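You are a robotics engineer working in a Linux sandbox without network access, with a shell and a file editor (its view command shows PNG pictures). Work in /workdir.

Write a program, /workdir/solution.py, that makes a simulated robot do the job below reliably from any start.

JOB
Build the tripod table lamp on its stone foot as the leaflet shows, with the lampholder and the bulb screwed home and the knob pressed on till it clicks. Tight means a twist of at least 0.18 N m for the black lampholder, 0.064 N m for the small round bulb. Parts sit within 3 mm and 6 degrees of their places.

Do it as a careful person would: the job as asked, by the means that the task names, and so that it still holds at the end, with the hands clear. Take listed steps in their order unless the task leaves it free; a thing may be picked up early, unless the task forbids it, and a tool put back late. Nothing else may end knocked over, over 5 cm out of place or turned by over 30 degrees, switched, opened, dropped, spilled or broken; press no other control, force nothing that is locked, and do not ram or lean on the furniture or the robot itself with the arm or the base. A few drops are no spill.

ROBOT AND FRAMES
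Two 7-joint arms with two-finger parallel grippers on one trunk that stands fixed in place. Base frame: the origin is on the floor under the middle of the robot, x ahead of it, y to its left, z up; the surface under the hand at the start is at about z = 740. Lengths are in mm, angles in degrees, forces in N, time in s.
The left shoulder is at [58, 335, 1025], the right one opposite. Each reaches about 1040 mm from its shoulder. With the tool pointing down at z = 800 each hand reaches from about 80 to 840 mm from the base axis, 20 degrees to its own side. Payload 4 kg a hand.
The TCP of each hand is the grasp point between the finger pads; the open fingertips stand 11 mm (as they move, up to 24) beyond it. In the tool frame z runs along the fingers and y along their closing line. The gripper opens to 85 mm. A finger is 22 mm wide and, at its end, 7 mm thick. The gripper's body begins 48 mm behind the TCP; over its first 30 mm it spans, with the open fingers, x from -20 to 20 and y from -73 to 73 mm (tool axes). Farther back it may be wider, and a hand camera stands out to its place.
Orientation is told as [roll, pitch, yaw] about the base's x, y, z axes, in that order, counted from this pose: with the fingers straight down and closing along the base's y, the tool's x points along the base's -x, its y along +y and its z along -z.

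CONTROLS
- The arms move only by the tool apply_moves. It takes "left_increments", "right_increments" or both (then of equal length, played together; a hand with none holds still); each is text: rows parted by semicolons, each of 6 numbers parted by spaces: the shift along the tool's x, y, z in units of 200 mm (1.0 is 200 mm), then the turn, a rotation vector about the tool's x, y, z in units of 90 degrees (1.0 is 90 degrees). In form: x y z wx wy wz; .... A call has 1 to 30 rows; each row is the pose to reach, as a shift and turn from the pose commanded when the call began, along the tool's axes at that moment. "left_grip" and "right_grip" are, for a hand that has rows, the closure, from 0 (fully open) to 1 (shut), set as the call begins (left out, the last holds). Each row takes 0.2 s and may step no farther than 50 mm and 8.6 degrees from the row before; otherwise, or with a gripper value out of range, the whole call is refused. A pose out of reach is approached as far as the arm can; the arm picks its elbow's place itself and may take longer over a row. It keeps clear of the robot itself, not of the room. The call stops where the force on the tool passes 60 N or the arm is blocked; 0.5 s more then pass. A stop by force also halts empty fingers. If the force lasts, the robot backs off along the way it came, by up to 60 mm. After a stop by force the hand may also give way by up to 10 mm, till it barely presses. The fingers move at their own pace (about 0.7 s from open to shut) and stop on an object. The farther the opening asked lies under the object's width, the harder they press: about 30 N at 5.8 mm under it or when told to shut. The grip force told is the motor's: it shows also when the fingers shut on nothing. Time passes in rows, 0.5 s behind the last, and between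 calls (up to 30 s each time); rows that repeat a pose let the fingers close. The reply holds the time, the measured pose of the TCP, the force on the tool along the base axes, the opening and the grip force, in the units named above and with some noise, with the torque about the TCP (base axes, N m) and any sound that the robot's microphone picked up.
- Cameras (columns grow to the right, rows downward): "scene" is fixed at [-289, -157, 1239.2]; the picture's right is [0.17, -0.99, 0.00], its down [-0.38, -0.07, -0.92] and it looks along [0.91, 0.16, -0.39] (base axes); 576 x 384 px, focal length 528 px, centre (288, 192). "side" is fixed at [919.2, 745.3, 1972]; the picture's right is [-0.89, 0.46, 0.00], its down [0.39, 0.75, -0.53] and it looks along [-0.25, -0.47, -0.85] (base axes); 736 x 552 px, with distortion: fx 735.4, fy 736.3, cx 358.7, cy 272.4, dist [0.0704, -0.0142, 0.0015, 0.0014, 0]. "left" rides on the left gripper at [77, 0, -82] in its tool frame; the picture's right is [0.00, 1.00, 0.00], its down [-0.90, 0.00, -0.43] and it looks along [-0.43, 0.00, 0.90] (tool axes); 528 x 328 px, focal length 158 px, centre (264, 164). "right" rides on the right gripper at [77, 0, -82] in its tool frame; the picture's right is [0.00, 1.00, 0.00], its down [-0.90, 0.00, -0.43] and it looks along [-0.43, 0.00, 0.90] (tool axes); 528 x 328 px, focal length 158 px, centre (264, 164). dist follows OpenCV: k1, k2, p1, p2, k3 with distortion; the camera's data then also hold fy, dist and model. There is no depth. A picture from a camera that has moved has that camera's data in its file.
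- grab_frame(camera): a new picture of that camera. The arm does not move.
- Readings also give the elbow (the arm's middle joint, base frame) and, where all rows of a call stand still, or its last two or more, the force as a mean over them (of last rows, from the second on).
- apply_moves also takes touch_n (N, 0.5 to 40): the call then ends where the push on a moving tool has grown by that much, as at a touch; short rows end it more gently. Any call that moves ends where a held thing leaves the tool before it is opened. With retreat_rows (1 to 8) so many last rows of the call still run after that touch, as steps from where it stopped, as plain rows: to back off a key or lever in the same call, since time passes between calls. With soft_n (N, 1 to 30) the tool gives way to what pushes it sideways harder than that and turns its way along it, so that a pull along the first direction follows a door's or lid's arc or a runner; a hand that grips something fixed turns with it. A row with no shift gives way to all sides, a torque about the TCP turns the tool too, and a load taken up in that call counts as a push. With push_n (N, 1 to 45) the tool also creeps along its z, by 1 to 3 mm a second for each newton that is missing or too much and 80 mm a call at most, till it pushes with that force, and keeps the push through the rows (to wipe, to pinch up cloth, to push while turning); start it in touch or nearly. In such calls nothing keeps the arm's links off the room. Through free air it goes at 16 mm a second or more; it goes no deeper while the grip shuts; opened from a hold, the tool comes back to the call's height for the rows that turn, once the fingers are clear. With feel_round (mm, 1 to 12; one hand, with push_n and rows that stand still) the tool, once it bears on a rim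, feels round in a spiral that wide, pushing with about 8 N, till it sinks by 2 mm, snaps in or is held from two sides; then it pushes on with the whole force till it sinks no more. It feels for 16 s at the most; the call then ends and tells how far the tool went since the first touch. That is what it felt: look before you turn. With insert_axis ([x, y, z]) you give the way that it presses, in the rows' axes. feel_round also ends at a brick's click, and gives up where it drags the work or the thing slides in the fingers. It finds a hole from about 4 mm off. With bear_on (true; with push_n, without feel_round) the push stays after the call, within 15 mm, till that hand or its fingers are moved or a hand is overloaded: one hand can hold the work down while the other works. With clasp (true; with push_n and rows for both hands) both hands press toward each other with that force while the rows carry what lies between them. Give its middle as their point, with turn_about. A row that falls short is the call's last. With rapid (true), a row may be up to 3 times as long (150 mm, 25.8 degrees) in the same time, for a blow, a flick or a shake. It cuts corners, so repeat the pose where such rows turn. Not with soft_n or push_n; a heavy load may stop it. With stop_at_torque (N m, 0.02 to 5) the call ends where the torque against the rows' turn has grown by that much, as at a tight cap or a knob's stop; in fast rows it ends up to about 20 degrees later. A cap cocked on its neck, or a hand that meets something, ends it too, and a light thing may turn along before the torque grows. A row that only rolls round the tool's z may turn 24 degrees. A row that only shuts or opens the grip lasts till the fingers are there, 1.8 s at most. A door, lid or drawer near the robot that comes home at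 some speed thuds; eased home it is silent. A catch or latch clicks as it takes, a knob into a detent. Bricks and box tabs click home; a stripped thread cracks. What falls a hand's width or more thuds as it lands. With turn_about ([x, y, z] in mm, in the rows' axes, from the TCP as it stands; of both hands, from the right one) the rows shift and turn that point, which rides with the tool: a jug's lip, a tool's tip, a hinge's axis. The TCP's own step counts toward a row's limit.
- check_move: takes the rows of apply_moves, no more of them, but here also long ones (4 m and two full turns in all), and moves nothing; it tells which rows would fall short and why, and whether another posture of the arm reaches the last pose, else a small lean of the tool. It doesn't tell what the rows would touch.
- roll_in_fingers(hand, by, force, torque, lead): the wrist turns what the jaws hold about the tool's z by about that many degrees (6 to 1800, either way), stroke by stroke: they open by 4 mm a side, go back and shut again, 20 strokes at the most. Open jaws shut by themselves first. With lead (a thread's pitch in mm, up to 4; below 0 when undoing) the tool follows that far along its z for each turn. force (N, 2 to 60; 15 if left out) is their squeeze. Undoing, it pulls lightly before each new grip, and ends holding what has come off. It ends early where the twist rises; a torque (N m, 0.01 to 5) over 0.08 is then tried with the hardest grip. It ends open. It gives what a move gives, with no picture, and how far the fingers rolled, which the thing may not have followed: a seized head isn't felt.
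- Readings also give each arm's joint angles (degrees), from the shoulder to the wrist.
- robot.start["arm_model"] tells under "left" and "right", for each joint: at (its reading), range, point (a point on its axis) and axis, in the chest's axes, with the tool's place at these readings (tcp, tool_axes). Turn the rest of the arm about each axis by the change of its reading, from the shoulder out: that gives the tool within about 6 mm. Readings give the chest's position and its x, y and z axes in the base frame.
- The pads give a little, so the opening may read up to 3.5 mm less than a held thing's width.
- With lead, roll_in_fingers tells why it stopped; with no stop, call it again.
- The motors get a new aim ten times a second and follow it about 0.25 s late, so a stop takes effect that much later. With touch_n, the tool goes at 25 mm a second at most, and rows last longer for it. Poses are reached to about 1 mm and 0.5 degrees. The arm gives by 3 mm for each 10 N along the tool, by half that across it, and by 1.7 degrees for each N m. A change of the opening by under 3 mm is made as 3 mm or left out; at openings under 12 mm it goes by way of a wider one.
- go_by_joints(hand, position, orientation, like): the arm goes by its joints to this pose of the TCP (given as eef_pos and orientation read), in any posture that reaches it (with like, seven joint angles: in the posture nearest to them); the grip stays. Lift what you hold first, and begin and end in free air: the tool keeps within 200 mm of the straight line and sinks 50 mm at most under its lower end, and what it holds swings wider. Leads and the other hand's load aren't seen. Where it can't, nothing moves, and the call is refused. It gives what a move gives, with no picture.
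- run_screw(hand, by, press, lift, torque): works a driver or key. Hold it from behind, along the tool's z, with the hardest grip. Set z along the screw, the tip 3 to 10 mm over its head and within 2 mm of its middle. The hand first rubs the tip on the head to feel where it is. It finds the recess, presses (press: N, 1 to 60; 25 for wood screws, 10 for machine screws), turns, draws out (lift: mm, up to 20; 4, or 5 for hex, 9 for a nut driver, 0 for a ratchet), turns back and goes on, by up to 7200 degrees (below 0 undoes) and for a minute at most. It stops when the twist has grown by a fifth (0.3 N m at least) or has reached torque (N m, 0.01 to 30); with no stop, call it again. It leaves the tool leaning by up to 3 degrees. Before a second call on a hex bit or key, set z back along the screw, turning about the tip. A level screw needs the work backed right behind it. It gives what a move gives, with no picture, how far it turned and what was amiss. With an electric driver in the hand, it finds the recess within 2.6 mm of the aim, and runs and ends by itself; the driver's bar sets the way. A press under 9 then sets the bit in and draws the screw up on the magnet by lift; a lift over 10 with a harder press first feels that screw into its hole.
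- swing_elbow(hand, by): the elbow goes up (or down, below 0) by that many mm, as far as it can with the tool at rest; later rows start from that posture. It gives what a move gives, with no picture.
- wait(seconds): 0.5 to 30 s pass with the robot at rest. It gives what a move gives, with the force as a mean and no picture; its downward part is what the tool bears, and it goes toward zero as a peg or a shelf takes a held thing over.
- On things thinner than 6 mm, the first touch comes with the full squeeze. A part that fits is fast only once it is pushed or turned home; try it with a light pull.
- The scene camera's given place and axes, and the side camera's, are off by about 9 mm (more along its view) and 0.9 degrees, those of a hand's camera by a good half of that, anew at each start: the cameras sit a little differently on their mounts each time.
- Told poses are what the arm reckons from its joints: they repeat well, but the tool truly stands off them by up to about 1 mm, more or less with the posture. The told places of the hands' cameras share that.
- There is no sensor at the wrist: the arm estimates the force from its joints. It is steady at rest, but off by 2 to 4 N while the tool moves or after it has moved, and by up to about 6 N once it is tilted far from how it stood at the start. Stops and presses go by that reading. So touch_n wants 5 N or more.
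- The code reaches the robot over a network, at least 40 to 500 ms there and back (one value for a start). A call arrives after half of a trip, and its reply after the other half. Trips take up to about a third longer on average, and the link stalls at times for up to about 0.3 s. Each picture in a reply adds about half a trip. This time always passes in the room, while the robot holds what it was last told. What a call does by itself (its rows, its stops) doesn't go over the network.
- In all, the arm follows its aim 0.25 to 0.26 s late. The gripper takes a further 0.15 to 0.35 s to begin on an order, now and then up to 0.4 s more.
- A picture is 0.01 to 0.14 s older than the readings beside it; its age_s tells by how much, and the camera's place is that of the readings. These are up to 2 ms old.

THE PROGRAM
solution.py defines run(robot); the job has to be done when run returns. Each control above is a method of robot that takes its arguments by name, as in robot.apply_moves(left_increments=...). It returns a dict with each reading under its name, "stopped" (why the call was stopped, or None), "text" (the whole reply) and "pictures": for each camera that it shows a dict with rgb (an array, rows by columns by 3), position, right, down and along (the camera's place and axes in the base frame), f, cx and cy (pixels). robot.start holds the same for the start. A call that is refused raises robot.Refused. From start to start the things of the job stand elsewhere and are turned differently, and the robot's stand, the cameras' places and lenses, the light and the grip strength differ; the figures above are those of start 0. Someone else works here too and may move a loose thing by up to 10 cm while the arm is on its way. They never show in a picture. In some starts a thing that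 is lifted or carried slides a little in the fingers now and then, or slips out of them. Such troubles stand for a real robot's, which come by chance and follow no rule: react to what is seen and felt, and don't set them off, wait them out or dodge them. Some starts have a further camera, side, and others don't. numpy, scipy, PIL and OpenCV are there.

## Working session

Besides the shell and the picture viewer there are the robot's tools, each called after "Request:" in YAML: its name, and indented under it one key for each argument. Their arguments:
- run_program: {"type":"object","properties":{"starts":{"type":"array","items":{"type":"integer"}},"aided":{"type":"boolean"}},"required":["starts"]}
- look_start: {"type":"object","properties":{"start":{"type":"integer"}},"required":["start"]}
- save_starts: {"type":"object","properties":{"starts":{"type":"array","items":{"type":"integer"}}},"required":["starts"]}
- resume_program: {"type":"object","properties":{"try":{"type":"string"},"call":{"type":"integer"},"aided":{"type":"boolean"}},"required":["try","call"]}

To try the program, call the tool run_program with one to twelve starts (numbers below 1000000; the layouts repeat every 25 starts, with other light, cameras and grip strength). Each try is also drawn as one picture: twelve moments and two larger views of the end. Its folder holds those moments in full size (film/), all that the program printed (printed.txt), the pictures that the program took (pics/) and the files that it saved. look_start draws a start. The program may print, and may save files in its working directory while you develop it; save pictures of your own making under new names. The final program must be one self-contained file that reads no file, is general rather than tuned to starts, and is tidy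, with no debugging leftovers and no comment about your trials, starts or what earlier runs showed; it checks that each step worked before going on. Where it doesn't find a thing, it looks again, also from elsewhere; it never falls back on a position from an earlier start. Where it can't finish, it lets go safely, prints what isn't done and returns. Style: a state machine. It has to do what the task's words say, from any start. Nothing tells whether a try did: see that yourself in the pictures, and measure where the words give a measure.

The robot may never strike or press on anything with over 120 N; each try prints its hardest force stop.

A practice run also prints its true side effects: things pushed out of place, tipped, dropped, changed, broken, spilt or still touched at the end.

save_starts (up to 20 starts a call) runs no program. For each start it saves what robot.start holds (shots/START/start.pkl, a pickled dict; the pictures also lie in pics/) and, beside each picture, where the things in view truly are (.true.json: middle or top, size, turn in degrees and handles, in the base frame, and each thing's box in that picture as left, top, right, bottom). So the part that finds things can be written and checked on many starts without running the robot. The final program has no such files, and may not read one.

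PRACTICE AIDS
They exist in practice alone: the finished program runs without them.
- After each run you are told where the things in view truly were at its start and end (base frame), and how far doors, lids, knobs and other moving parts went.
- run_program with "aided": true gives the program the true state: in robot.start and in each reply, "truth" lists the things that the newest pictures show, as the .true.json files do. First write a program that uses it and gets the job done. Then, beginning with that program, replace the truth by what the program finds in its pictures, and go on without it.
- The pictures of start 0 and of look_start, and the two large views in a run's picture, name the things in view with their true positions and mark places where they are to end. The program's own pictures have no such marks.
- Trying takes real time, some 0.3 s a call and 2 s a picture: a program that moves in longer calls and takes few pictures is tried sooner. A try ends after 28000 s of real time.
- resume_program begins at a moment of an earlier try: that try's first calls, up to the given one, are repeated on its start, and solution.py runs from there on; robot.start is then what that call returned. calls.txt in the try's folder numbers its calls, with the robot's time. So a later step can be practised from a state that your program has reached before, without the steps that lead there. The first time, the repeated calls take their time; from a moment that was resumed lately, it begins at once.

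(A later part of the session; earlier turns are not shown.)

```bash
cd /workdir && ls && wc -l src/* && cat build.py && cat src/a_base* src/b_*
```

```text
build.py
col.py
dev.py
dry.py
dry2.py
dry3.py
e1.py
e2.py
e3.py
e30.py
e31.py
e32.py
e33.py
e34.py
e4.py
e40.py
e41.py
e50.py
ed.py
f1.py
f2.py
f3.py
fit0.py
g1.py
g2.py
g3.py
g4.py
g5.py
g6.py
g7.py
g8.py
h1.py
h2.py
h3.py
h4.py
h5.py
h6.py
hooks.py
k1.py
k2.py
k3.py
k4.py
l1.py
l2.py
l3.py
lg.sh
lib0.py
m1.py
m2.py
m3.py
m4.py
m5.py
m6.py
m7.py
m8.py
m9.py
mock.py
mont.py
n1.py
n2.py
n3.py
n4.py
n5.py
p1.py
p2.py
pics
q0.py
q1.py
q10.py
q11.py
q12.py
q13.py
q14.py
q2.py
q3.py
q4.py
q5.py
q6.py
q7.py
q8.py
q9.py
runs
shots
show.py
sm.py
solution.py
src
start0
tmp
tr.sh
truth.py
x1.py
x10.py
x11.py
x2.py
x3.py
x4.py
x5.py
x6.py
x7.py
x8.py
x9.py
   122 src/a_base.py
   416 src/b_shapes.py
   414 src/c_vision.py
   175 src/d_arm.py
   158 src/e_scene.py
   475 src/f_hands.py
   333 src/g_bench.py
   200 src/h_fitting.py
   210 src/i_job.py
  2503 total
import glob,sys,re,base64,pickle
final='final' in sys.argv
extra=[a for a in sys.argv[1:] if a.endswith('.py')]
src=''.join(open(f).read() for f in sorted(glob.glob('/workdir/src/*.py')))
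if final:
    src=''.join(l for l in src.splitlines(True) if not l.rstrip().endswith('#dbg'))
else:
    src+='\n'+open('/workdir/hooks.py').read()
    ck=[a for a in sys.argv[1:] if a.endswith('.pkl')]
    src+='\nCK=%s\n'%('pickle.loads(%r)'%open(ck[0],'rb').read() if ck else None)
    if ck: print('resume at call',pickle.load(open(ck[0],'rb'))['n'])
    for e in extra: src+='\n'+open(e).read()
compile(src,'s','exec')
open('/workdir/solution.py','w').write(src)
print(len(src.splitlines()),'lines')
"""Builds the tripod table lamp with two arms and their hand cameras.

Lengths are in mm, angles in degrees, forces in N; places are in the base frame.
A tool pose is (position, azimuth, tilt) with a level closing line: the azimuth is
that of the camera's side of the hand, and a tilt above 0 leans the fingers that way.
"""
import collections
import copy
import itertools
import re

import cv2
import numpy as np
from scipy.spatial import ConvexHull, cKDTree
from scipy.spatial.transform import Rotation

UP = np.array([0.0, 0.0, 1.0])
EYE = np.eye(3)
TABLE_Z = 740.0


class Trouble(Exception):
    """A step could not be done as planned."""


class Hopeless(Trouble):
    """A step could not be done, and trying it often will not help."""


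class Misfit(Trouble):
    """What is held does not sit in the fingers as it was thought to."""


def wrap(angle):
    return (angle + 180.0) % 360.0 - 180.0


def heading(angle):
    a = np.radians(angle)
    return np.array([np.cos(a), np.sin(a), 0.0])


def bearing(vector):
    return float(np.degrees(np.arctan2(vector[1], vector[0])))


def norm(vector):
    return float(np.linalg.norm(vector))


def unit(vector):
    return vector / (np.linalg.norm(vector, axis=-1, keepdims=True) + 1e-12)


def turn(rotvec):
    return cv2.Rodrigues(np.radians(np.asarray(rotvec, float)))[0]


def turn_of(matrix):
    return Rotation.from_matrix(matrix).as_rotvec(degrees=True)


def tool_axes(azimuth, tilt):
    c, s = np.cos(np.radians(tilt)), np.sin(np.radians(tilt))
    x, z = heading(azimuth) * c + UP * s, heading(azimuth) * s - UP * c
    return np.column_stack([x, np.cross(z, x), z])


class Frame:
    """A rigid placement: origin p and axes R."""

    def __init__(self, p=(0, 0, 0), R=EYE):
        self.p, self.R = np.array(p, float), np.array(R, float)

    def out(self, points):
        return np.asarray(points, float) @ self.R.T + self.p

    def into(self, points):
        return (np.asarray(points, float) - self.p) @ self.R

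    def __mul__(self, other):
        return Frame(self.out(other.p), self.R @ other.R)

    def inverse(self):
        return Frame(-self.p @ self.R, self.R.T)

    def shifted(self, shift):
        return Frame(self.p + shift, self.R)

    @property
    def yaw(self):
        return bearing(self.R[:, 0])

    @property
    def lean(self):
        return float(np.degrees(np.arccos(np.clip(self.R[2, 2], -1, 1))))


def standing(x, y, z, yaw=0.0):
    return Frame((x, y, z), turn((0, 0, yaw)))


def spun(frame, angle):
    return frame * standing(0, 0, 0, angle)


class Pose(Frame):
    """A tool pose with a level closing line."""

    def __init__(self, p, azimuth, tilt):
        super().__init__(p, tool_axes(azimuth, tilt))
        self.azimuth, self.tilt = float(azimuth), float(tilt)

    def shifted(self, shift):
        return Pose(self.p + shift, self.azimuth, self.tilt)

    def at_height(self, z):
        return Pose((self.p[0], self.p[1], z), self.azimuth, self.tilt)

    def toward(self, other, share):
        return Pose(self.p + (other.p - self.p) * share, self.azimuth + (other.azimuth - self.azimuth) * share,
                    self.tilt + (other.tilt - self.tilt) * share)


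# ---------------------------------------------------------------- shapes

ANY = np.zeros(3)
BRIGHT = unit(np.array([1.0, 1.0, 1.0]))
DARK = -BRIGHT
YELLOW = unit(np.array([0.6, 0.2, -0.8]))


def circle(radius, z, count, centre=(0.0, 0.0)):
    a = (np.arange(count) + 0.5) * 2 * np.pi / count
    return np.column_stack([centre[0] + radius * np.cos(a), centre[1] + radius * np.sin(a), np.full(count, float(z))])


def grid(xs, ys, zs):
    return np.array(list(itertools.product(xs, ys, zs)), float)


def between(a, b, count, margin=0.12):
    a, b = np.asarray(a, float), np.asarray(b, float)
    return a + (b - a) * np.linspace(margin, 1 - margin, count)[:, None]


class Solid:
    """A convex body, for hiding and clearance tests."""

    def __init__(self, corners):
        hull = ConvexHull(corners)
        self.corners = hull.points[hull.vertices]
        self.triangles = hull.points[hull.simplices]
        self.planes = np.unique(np.round(hull.equations, 4), axis=0)
        self.middle = self.corners.mean(axis=0)
        self.extent = np.linalg.norm(self.corners - self.middle, axis=1).max()

    def moved(self, frame):
        solid = copy.copy(self)
        solid.corners, solid.triangles, solid.middle = frame.out(self.corners), frame.out(self.triangles), frame.out(self.middle)
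        normals = self.planes[:, :3] @ frame.R.T
        solid.planes = np.column_stack([normals, self.planes[:, 3] - normals @ frame.p])
        return solid

    def distance(self, points):
        return (points @ self.planes[:, :3].T + self.planes[:, 3]).max(axis=-1)

    def hides(self, points, eye, margin):
        start = points @ self.planes[:, :3].T + self.planes[:, 3] - margin
        rate = (eye - points) @ self.planes[:, :3].T
        cross = -start / np.where(np.abs(rate) < 1e-9, 1e-9, rate)
        return np.where(rate < 0, cross, 0).max(axis=1).clip(0) < np.where(rate >= 0, cross, 1).min(axis=1).clip(None, 1)

    def skin(self, spacing):
        points = []
        for a, b, c in self.triangles:
            n = int(np.ceil(max(norm(b - a), norm(c - a), norm(c - b)) / spacing))
            i, j = np.mgrid[:n + 1, :n + 1].reshape(2, -1) / n
            points.append((a + i[:, None] * (b - a) + j[:, None] * (c - a))[i + j < 1.001])
        points = np.vstack([self.corners] + points)
        return points[np.unique(np.round(points / (spacing * 0.7)), axis=0, return_index=True)[1]]


def drum(radius, low, high, centre=(0.0, 0.0)):
    return Solid(np.vstack([circle(radius, low, 16, centre), circle(radius, high, 16, centre)]))


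def slab(outline, half_width):
    """An (x, z) outline drawn out to both sides in y."""
    return Solid([(x, y, z) for x, z in outline for y in (-half_width, half_width)])


class Shape:
    """What a thing looks like: its edges, patches of colour and solids, about the middle of its underside.

    An edge is a function of the eye's place that gives points, their tangents, the way out of the
    thing, and the step in colour from outside to inside where that is known.
    """

    def __init__(self, radius, height):
        self.radius, self.height = radius, height
        self.edges, self.patches, self.solids = [], [], []
        self.cloud = np.zeros((0, 3))

    @property
    def middle(self):
        return (self.cloud.min(axis=0) + self.cloud.max(axis=0)) / 2

    @property
    def flip(self):
        """The turn that swaps its ends."""
        return Frame(self.middle * (2, 0, 2), turn((0, 180, 0)))

    def laid(self, axes):
        """Its frame, so turned, about the point of the table under its middle."""
        frame = Frame(-axes @ self.middle, axes)
        return frame.shifted(-UP * frame.out(self.cloud)[:, 2].min())

    def solid(self, solid, spacing=5.0):
        self.solids.append(solid)
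        self.cloud = np.vstack([self.cloud, solid.skin(spacing)])
        return self

    def patch(self, colour, points, weight=1.0):
        """Points that have this colour, or with a weight below 0 that have not."""
        self.patches.append((colour, np.asarray(points, float), weight))
        return self

    def rim(self, radius, z, step=ANY, faces=1, hole=False, centre=(0.0, 0.0), weight=1.0):
        points = circle(radius, z, int(np.clip(radius * 1.6, 12, 56)), centre)
        radial = unit(points - (*centre, z))

        def edge(eye):
            facing, toward = (eye[2] - z) * faces > 0, np.sum(unit(eye - points) * radial, axis=1)
            seen = np.full(len(points), facing) if hole else (toward < 0.04) | (toward > 0.25) if facing else toward > 0.04
            return points[seen], np.cross(UP, radial[seen]), radial[seen], step
        self.edges.append((edge, weight))
        return self

    def bore(self, radius, low, high):
        """The lower end of a bore, as far as it shows through the upper."""
        points = circle(radius, low, 40)
        radial = unit(points - UP * low)

        def edge(eye):
            through = points + (eye - points) * (high - low) / max(eye[2] - low, 1)
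            seen = (np.hypot(through[:, 0], through[:, 1]) < radius - 1) & (eye[2] > high)
            return points[seen], np.cross(UP, radial[seen]), radial[seen], ANY
        self.edges.append((edge, 1.0))
        return self

    def wall(self, radius, low, high, step=ANY, centre=(0.0, 0.0), weight=1.0):
        heights = between([0, 0, low], [0, 0, high], int(np.clip((high - low) / 4, 3, 14)))

        def edge(eye):
            to_eye = eye[:2] - centre
            steep = norm(to_eye) < max(1.5 * radius, 0.15 * abs(eye[2] - high))
            half = np.degrees(np.arccos(min(1.0, radius / (norm(to_eye) + 1e-9))))
            out = np.repeat([heading(bearing(to_eye) + s * half) for s in (-1, 1)], len(heights), axis=0)
            points = np.tile(heights, (2, 1)) + out * radius + (*centre, 0)
            seen = np.full(len(out), not steep)
            return points[seen], np.tile(UP, (seen.sum(), 1)), out[seen], step
        self.edges.append((edge, weight))
        return self

    def ball(self, radius, z, step=ANY, squash=1.0, within=(-1e3, 1e3), weight=1.0):
        scale = np.array([1, 1, squash])

        def edge(eye):
            to_eye = (eye - UP * z) / scale
            along, share = unit(to_eye), min(0.9, radius / norm(to_eye))
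            a = unit(np.cross(along, (0.6, 0.8, 0.001)))
            out = circle(1, 0, 32) @ np.array([a, np.cross(along, a), along])
            points = (out * np.sqrt(1 - share ** 2) + along * share) * radius * scale + UP * z
            seen = (points[:, 2] > within[0]) & (points[:, 2] < within[1])
            return points[seen], unit(np.cross(along, out) * scale)[seen], out[seen], step
        self.edges.append((edge, weight))
        return self

    def line(self, a, b, faces, step=ANY, count=None, outline=False, weight=1.0):
        """A straight edge between two faces, given by their normals; with outline, only as part of the outline."""
        a, b, faces = np.array(a, float), np.array(b, float), np.array(faces, float)
        points = between(a, b, count or int(np.clip(norm(b - a) / 5, 2, 12)), max(0.1, min(0.3, 3 / norm(b - a))))

        def edge(eye):
            facing = unit(eye - points.mean(axis=0)) @ faces.T
            seen = facing.max() > 0.05 and not (outline and facing.min() > 0.0)
            n = len(points) * bool(seen)
            return points[:n], np.tile(unit(b - a), (n, 1)), np.tile(unit(faces.sum(axis=0)), (n, 1)), step
        self.edges.append((edge, weight))
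        return self

    def oblong(self, frame, half_x, half_y, step=ANY, count=None, weight=1.0):
        corners = frame.out([(half_x, half_y, 0), (-half_x, half_y, 0), (-half_x, -half_y, 0), (half_x, -half_y, 0)])
        for a, b in zip(corners, np.roll(corners, -1, axis=0)):
            out = unit((a + b) / 2 - frame.p)
            self.line(a, b, [out + 0.01 * UP, 0.02 * out + 0.1 * UP], step, count, weight=weight)
        return self

    def include(self, other, frame, colours=1.0):
        """Takes in another shape that stands at this frame."""
        def moved(edge):
            def moved_edge(eye):
                points, tangents, outward, step = edge(frame.into(eye))
                return frame.out(points), tangents @ frame.R.T, outward @ frame.R.T, step
            return moved_edge
        self.edges = self.edges + [(moved(edge), weight) for edge, weight in other.edges]
        self.patches += [(colour, frame.out(points), weight * colours) for colour, points, weight in other.patches if colours]
        self.solids += [solid.moved(frame) for solid in other.solids]
        return self

    def outline(self, eye):
        found = [(*edge(eye), weight) for edge, weight in self.edges]
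        found = [(p, t, o, np.tile(s, (len(p), 1)), np.full(len(p), w)) for p, t, o, s, w in found]
        return [np.concatenate(column) for column in zip(*found)]


FOOT_TOP, ROD_TOP, ROD_RADIUS = 22.0, 170.0, 4.0
SOCKET_OUT, SOCKET_DEPTH, SOCKET_ANGLES = 51.0, 14.0, (60.0, 180.0, 300.0)
SHAFT_OUT, SHAFT_TOP = 46.0, 34.0
BOARD_TOP, RACK_TOP = 18.0, 22.0
LEG_HALF = 5.0
LEG_OUTLINE = np.array([(6, 0), (6, 18), (-35, 99), (-35, 114), (-47, 114), (-47, 98), (-6, 17), (-6, 0)], float)
LEG_CORNERS = np.insert(LEG_OUTLINE, 1, 0, axis=1)
LEG_SIDES = np.roll(LEG_CORNERS, -1, axis=0) - LEG_CORNERS
LEG_NORMALS = unit(np.cross((0, 1, 0), LEG_SIDES))
LEG_ROLL = Frame((0, 0, 17.5), turn(180 * unit(np.array([-41.0, 0, 81])))) * Frame((0, 0, -17.5))
RING_RADIUS = 31.0
RACK_SLOTS = {"leg %d" % (i + 1): Frame((20.8, y, 7.8), turn((0, -2.87, 0))) for i, y in enumerate((-42, 0, 42))}
BOARD_SLOTS = {"bulb": Frame((60, 32, 6)), "holder": Frame((0, 32, BOARD_TOP)), "cover": Frame((-60, 32, BOARD_TOP)),
               "knob": Frame((60, -32, BOARD_TOP)), "sleeve": Frame((0, -32, BOARD_TOP)), "bead": Frame((-60, -32, BOARD_TOP))}
TRAYS = {"rack": RACK_SLOTS, "board": BOARD_SLOTS}


def foot_shape():
    s = Shape(70, ROD_TOP).rim(69.5, FOOT_TOP - 2, weight=0.25).rim(69.8, 1.8, faces=-1, weight=0.25).wall(3.66, 30, 150, YELLOW)
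    s.wall(3.9, 157, 168)
    for angle in SOCKET_ANGLES:
        s.oblong(standing(*heading(angle)[:2] * SOCKET_OUT, FOOT_TOP, angle), 6.1, 5.1, DARK, 3, 2.0)
    s.patch("stone", np.vstack([circle(63, FOOT_TOP, 16), circle(32, FOOT_TOP, 8)]))
    s.patch("stone", circle(82, 8, 16), -1)
    return s.solid(drum(70, 0, FOOT_TOP), 8).solid(drum(ROD_RADIUS, FOOT_TOP, ROD_TOP), 4)


def leg_shape():
    s = Shape(6, 114)
    for k in range(1, 6):
        a, side, normal = LEG_CORNERS[k], LEG_SIDES[k], LEG_NORMALS[k]
        for y in (np.array([0, -1.0, 0]), np.array([0, 1.0, 0])):
            s.line(a + y * LEG_HALF, a + side + y * LEG_HALF, [normal, y], count=3 if k == 3 else None, outline=k != 3)
        if k in (3, 4):
            s.line(a - (0, LEG_HALF, 0), a + (0, LEG_HALF, 0), LEG_NORMALS[[k - 1, k]], count=4, weight=0.5)
    s.patch("oak", between((0, 0, 18), (-41, 0, 98), 8))
    s.patch("oak", np.vstack([between((0, y, 18), (-41, y, 98), 4) for y in (-21, 21)]), -0.5)
    for piece in ((0, 1, 6, 7), (1, 2, 5, 6), (2, 3, 4, 5)):
        s.solid(slab(LEG_OUTLINE[list(piece)], LEG_HALF), 4)
    return s


def tray_shape(half_x, half_y, top):
    s = Shape(np.hypot(half_x, half_y), top).oblong(standing(0, 0, top), half_x, half_y)
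    for weight, out in ((1, -8), (-1, 12)):
        x, y = half_x + out, half_y + out
        s.patch("wood", np.vstack([grid(np.linspace(-x, x, 5), (-y, y), [top]), grid((-x, x), (-y / 2, 0, y / 2), [top])]), weight)
    return s.solid(Solid(grid((-half_x, half_x), (-half_y, half_y), (0, top))), 8)


def round_shape(radius, height, colour, step=ANY):
    s = Shape(radius, height).rim(radius, height, step).rim(radius, 0.5, faces=-1).wall(radius, 0, height)
    s.patch(colour, circle(radius + 7, height / 2, 12), -0.7)
    return s.solid(drum(radius, 0, height), 4 if radius < 25 else 6)


def shade_shape():
    s = Shape(75, 95).rim(74.6, 94.2, weight=0.4).rim(RING_RADIUS, 93, BRIGHT, hole=True).rim(19.8, 93, DARK, hole=True)
    s.patch("white", circle(25.5, 93, 12), 0.5).patch("navy", circle(71, 85, 20)).patch("navy", circle(105, 45, 20), -0.5)
    s.patch("white", circle(48, 93, 12), -0.3)
    for angle in SOCKET_ANGLES:
        for side in (-1, 1):
            ends = standing(0, 0, 0, angle).out([(x, 1.5 * side, 91.5) for x in (33, 73)])
            s.line(*ends, [heading(angle + 90 * side) + UP, heading(angle + 90 * side) - 0.5 * UP], BRIGHT, weight=0.5)
    for angle in range(0, 360, 20):
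        s.solid(Solid([heading(angle + a) * r + UP * z for a in (0, 20) for r in (73, 75.5) for z in (0, 95)]), 8)
    return s.solid(drum(RING_RADIUS, 82, 93), 8)


def leaflet_shape():
    """The leaflet stands on its lower edge, along y, and leans back toward -x."""
    def face(along, up):
        return np.array([(-u * 0.5, a, u * 0.866) for a in along for u in up])
    s = Shape(230, 265)
    s.patch("white", np.vstack([face(np.linspace(-200, 200, 11), [9]), face((-200, 200), (50, 100, 150, 200, 250))]))
    s.patch("white", np.vstack([grid([14], np.linspace(-200, 200, 11), [0]), face((-226, 226), (15, 50, 100))]), -1)
    s.line((0, -210, 0), (0, 210, 0), [(1, 0, 0.5), (1, 0, -0.5)], BRIGHT)
    for y in (-1, 1):
        s.line((0, 210 * y, 0), (-152, 210 * y, 264), [(0.87, 0, 0.5), (-0.87, y, -0.5)], BRIGHT)
    return s.solid(slab([(0, 0), (-153, 265), (-193, 0)], 210), 12)


def make_shapes():
    shapes = {"foot": foot_shape(), "leg": leg_shape(), "shade": shade_shape(), "leaflet": leaflet_shape(),
              "board": tray_shape(90, 62.5, BOARD_TOP), "rack": tray_shape(42.5, 62.5, RACK_TOP)}
    shapes["collar"] = round_shape(20.2, 15.8, "brass").rim(4.6, 15.2, DARK, hole=True, weight=3).patch("brass", circle(13, 16, 12))
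    shapes["collar"].patch("brass", circle(0.5, 16, 2), -0.2)
    shapes["cup"] = round_shape(30.9, 12.1, "brass").rim(4.8, 1.8, -YELLOW, hole=True, weight=4).patch("brass", circle(26, 11, 16))
    shapes["cup"].patch("brass", circle(13, 3, 6), 0.3)
    shapes["tube"] = Shape(28, 92).rim(28, 91.7, BRIGHT).rim(25, 91.7, DARK, hole=True).wall(28, 5, 92).rim(28, 0, faces=-1)
    shapes["tube"].bore(25, 0, 92)
    shapes["tube"].patch("white", circle(26.3, 92, 20)).patch("white", circle(16, 92, 8), -0.4)
    shapes["tube"].patch("opal", circle(12, 50, 8), 0.5).patch("opal", circle(70, 45, 12), -0.5).solid(drum(28, 0, 92), 6)
    shapes["knob"] = round_shape(10.9, 14.2, "black", DARK).patch("black", circle(5, 16, 6))
    shapes["holder"] = round_shape(12.7, 34, "black").patch("black", np.vstack([circle(10, 34, 8), circle(4, 15, 4)]))
    shapes["sleeve"] = round_shape(7.2, 15.7, "brass").rim(4.5, 16, DARK, hole=True).patch("brass", circle(6, 15, 8))
    shapes["cover"] = round_shape(16.5, 32, "cream", BRIGHT).rim(13.7, 32, DARK, hole=True).patch("cream", circle(15, 32, 12))
    shapes["bead"] = Shape(13, 16).ball(12.9, 8.4, ANY, 0.75, (0, 16)).rim(4.5, 16, DARK, hole=True)
    shapes["bead"].patch("walnut", circle(9, 14, 10)).patch("walnut", circle(19, 8, 12), -0.7).solid(drum(13, 0, 16), 4)
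    shapes["bulb"] = Shape(20, 67).ball(20, 47, BRIGHT, 1.0, (36, 70)).patch("white", circle(11, 50, 10))
    shapes["bulb"].patch("white", circle(31, 47, 12), -0.7).solid(drum(7, 0, 18), 4)
    for profile in (((8, 18), (13, 31)), ((13, 32), (18, 38), (20, 47), (17, 58), (7, 66))):
        shapes["bulb"].solid(Solid(np.vstack([circle(radius, z, 14) for radius, z in profile])), 4)
    shapes["shaft"] = Shape(3, 12).rim(3, SHAFT_TOP, centre=(SHAFT_OUT, 0)).wall(3, FOOT_TOP, SHAFT_TOP, centre=(SHAFT_OUT, 0))
    return shapes


def whole_shapes():
    """The shapes with those edges too that show only while a part is off its place."""
    more = {name: Shape(0, 0).bore(*bore) for name, bore in
            (("cover", (13.7, 0, 32)), ("bead", (4.5, 0, 16)), ("sleeve", (4.5, 0, 16)), ("shade", (73.5, 0, 95)))}
    more["bulb"], more["leg"] = Shape(0, 0).rim(6.2, 1.5, faces=-1).wall(6.3, 1, 16), Shape(0, 0)
    for radius, z in ((9.3, 21), (10.4, 24), (11.5, 27)):
        more["bulb"].wall(radius, z - 0.7, z + 0.7, BRIGHT)
    for name, radius in (("bead", 4.5), ("sleeve", 4.5), ("cover", 13.7), ("tube", 25), ("knob", 3.6), ("holder", 4.5), ("cup", 4.8)):
        more.setdefault(name, Shape(0, 0)).rim(radius, 0, DARK, faces=-1, hole=True)
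    more["collar"] = Shape(0, 0).rim(18, 0, faces=-1, hole=True).rim(4.6, 13, -YELLOW, faces=-1, hole=True)
    more["holder"].rim(7.3, 34, DARK, hole=True)
    for k in (0, 1, 5, 7):
        corner, across = LEG_CORNERS[k], (0, LEG_HALF, 0)
        more["leg"].line(corner - across, corner + across, LEG_NORMALS[[k - 1, k]], ANY if k == 5 else YELLOW, 5, outline=True)
    for k, y in itertools.product((0, 6, 7), np.array([(0, -1.0, 0), (0, 1.0, 0)])):
        corner = LEG_CORNERS[k] + y * LEG_HALF
        more["leg"].line(corner, corner + LEG_SIDES[k], [LEG_NORMALS[k], y], count=4, outline=True)
    return {name: copy.copy(shape).include(more.get(name, Shape(0, 0)), Frame()) for name, shape in SHAPES.items()}


def end_shapes():
    """The edges by which the two ends of a part differ."""
    ends = {"bulb": WHOLE["bulb"], "shade": WHOLE["shade"], "leg": Shape(0, 0)}
    for name, openings in (("knob", [(3.6, 0, -1)]), ("holder", [(4.5, 0, -1), (7.3, 34, 1)]),
                           ("collar", [(18, 0, -1), (4.6, 13, -1), (4.6, 15.2, 1)]), ("cup", [(4.8, 0, -1), (4.8, 1.8, 1), (29, 12.1, 1)])):
        ends[name] = Shape(0, 0)
        for radius, z, faces in openings:
            ends[name].rim(radius, z, DARK if name in ("knob", "holder") else ANY, faces, hole=True)
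    for k, y in itertools.product(range(8), np.array([(0, -1.0, 0), (0, 1.0, 0)])):
        corner = LEG_CORNERS[k] + y * LEG_HALF
        ends["leg"].line(corner, corner + LEG_SIDES[k], [LEG_NORMALS[k], y], count=16 if k in (1, 5) else 6, outline=True)
        ends["leg"].line(corner, LEG_CORNERS[k], LEG_NORMALS[[k - 1, k]], count=3 * (k in (0, 3, 4, 7)) or 1, outline=True)
    return ends


def resting(kind, colour, rotvec):
    """How a part looks that rests in this turn, about the point of the table under its middle; and its own frame in that."""
    whole = WHOLE[kind]
    frame = whole.laid(turn(rotvec))
    cloud = frame.out(whole.cloud)
    shape = Shape(whole.radius, cloud[:, 2].max()).include(whole, frame, 0)
    if kind == "leg":
        core = frame.out(np.vstack([between((0, 0, 18), (-41, 0, 98), 8, 0), grid([0], [0], (3, 10)), grid([-41], [0], (105, 111))]))
    elif any(rotvec) or kind == "bulb":
        core = shape.solids[-1].middle + (shape.solids[-1].corners - shape.solids[-1].middle) / 2
    else:
        core = next(points for _, points, weight in whole.patches if weight > 0)
    around = grid(np.arange(-90, 91, 3), np.arange(-90, 91, 3), [shape.height / 2])
    around = around[np.abs(cKDTree(cloud[:, :2]).query(around[:, :2])[0] - 9) < 1.5]
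    around, outline = around[::len(around) // 17], shape.outline(UP * 900)[0]
    shape.patch(colour, core).patch("edge", outline[::len(outline) // 24 + 1])
    return shape.patch(colour, around, -0.6).patch("edge", around, -0.3), frame


SHAPES = make_shapes()
WHOLE = whole_shapes()
ENDS = end_shapes()
LYING, UPSIDE_DOWN = (0, 90, 0), (180, 0, 0)
# Each part upright, and then in the ways that it can lie on a level top.
RESTS = {kind: [resting(kind, colour, rotvec) for rotvec in ((0, 0, 0), *turns)] for kind, colour, *turns in (
    ("knob", "black", LYING, UPSIDE_DOWN), ("collar", "brass", LYING, UPSIDE_DOWN), ("bead", "walnut", LYING),
    ("sleeve", "brass", LYING), ("cup", "brass", LYING, UPSIDE_DOWN), ("holder", "black", LYING, UPSIDE_DOWN),
    ("cover", "cream", LYING), ("tube", "opal", LYING), ("shade", "white"), ("bulb", "opal", (0, 74, 0)),
    ("leg", "tan", (90, 0, 0), (-90, 0, 0), (0, -67, 0)))}
EITHER_WAY_UP = ("bead", "sleeve", "cover", "tube")


# ---------------------------------------------------------------- the hand

PAD_HALF, PAD_LENGTH, PAD_THICK = 11.0, 37.5, 7.0
CAMERA_MOUNT = Frame((77, 0, -81.5), np.array([[0, 1, 0], [-0.9026, 0, -0.4305], [-0.4305, 0, 0.9026]]).T)
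HAND_BODY = [Solid(grid((-20, 20), (-40, 40), (-80, -50))), drum(42, -140, -78), drum(52, -360, -140),
             Solid(grid((48, 108), (-25, 25), (-122, -70))), Solid(grid((-60, 95), (-48, 48), (-200, -120)))]
BODY_CORNERS = np.vstack([solid.corners for solid in HAND_BODY])
HANDS = {}


def finger_tip(opening):
    """How far the fingertips stand beyond the TCP."""
    return 10.8 + 0.94 * (np.sqrt(57.1 ** 2 - (opening / 2 - 4.9) ** 2) - 43.0)


def finger_solids(opening):
    key = int(round(opening))
    if key not in HANDS:
        y, tip, shut = key / 2, finger_tip(key), 1 - key / 85
        pieces = [(PAD_HALF, [(y, tip), (y + PAD_THICK, tip), (y + PAD_THICK, tip - 40), (y, tip - 40)]),
                  (8.5, [(y + 6, tip - 4), (y + 13, tip - 9), (y + 16, tip - 40), (y + 6, tip - 40)]),
                  (14.0, [(y + 1.5, tip - 38), (y + 15, tip - 36), (y + 32, tip - 46), (y + 32, tip - 58), (y + 1.5, tip - 52)]),
                  (19.5, [(y + 1.5, tip - 52), (y + 30, tip - 52), (70 - 7 * shut, -88 + 26 * shut), (40, -95), (7, -78)])]
        HANDS[key] = [Solid([(x, side * a, b) for a, b in outline for x in (-half, half)])
                      for half, outline in pieces for side in (-1, 1)]
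    return HANDS[key]


def pads_shape(opening):
    """The edges of the finger pads that stand out against the table."""
    s, tip = Shape(0, 0), finger_tip(opening)
    for side in (-1, 1):
        inner = side * opening / 2
        s.line((PAD_HALF, inner, tip), (-PAD_HALF, inner, tip), [(0, -side, 0), (0, 0, 1)], DARK, 6)
        s.line((-PAD_HALF, inner, tip), (-PAD_HALF, inner, tip - PAD_LENGTH), [(0, -side, 0), (-1, 0, 0)], DARK, 8)
    return s


def hand_solids(opening):
    return finger_solids(opening) + HAND_BODY


def hand_skin(opening):
    key = ("skin", int(round(opening / 5)) * 5)
    if key not in HANDS:
        HANDS[key] = np.vstack([s.skin(8) for s in finger_solids(key[1])] + [s.skin(18) for s in HAND_BODY])
    return HANDS[key]
```

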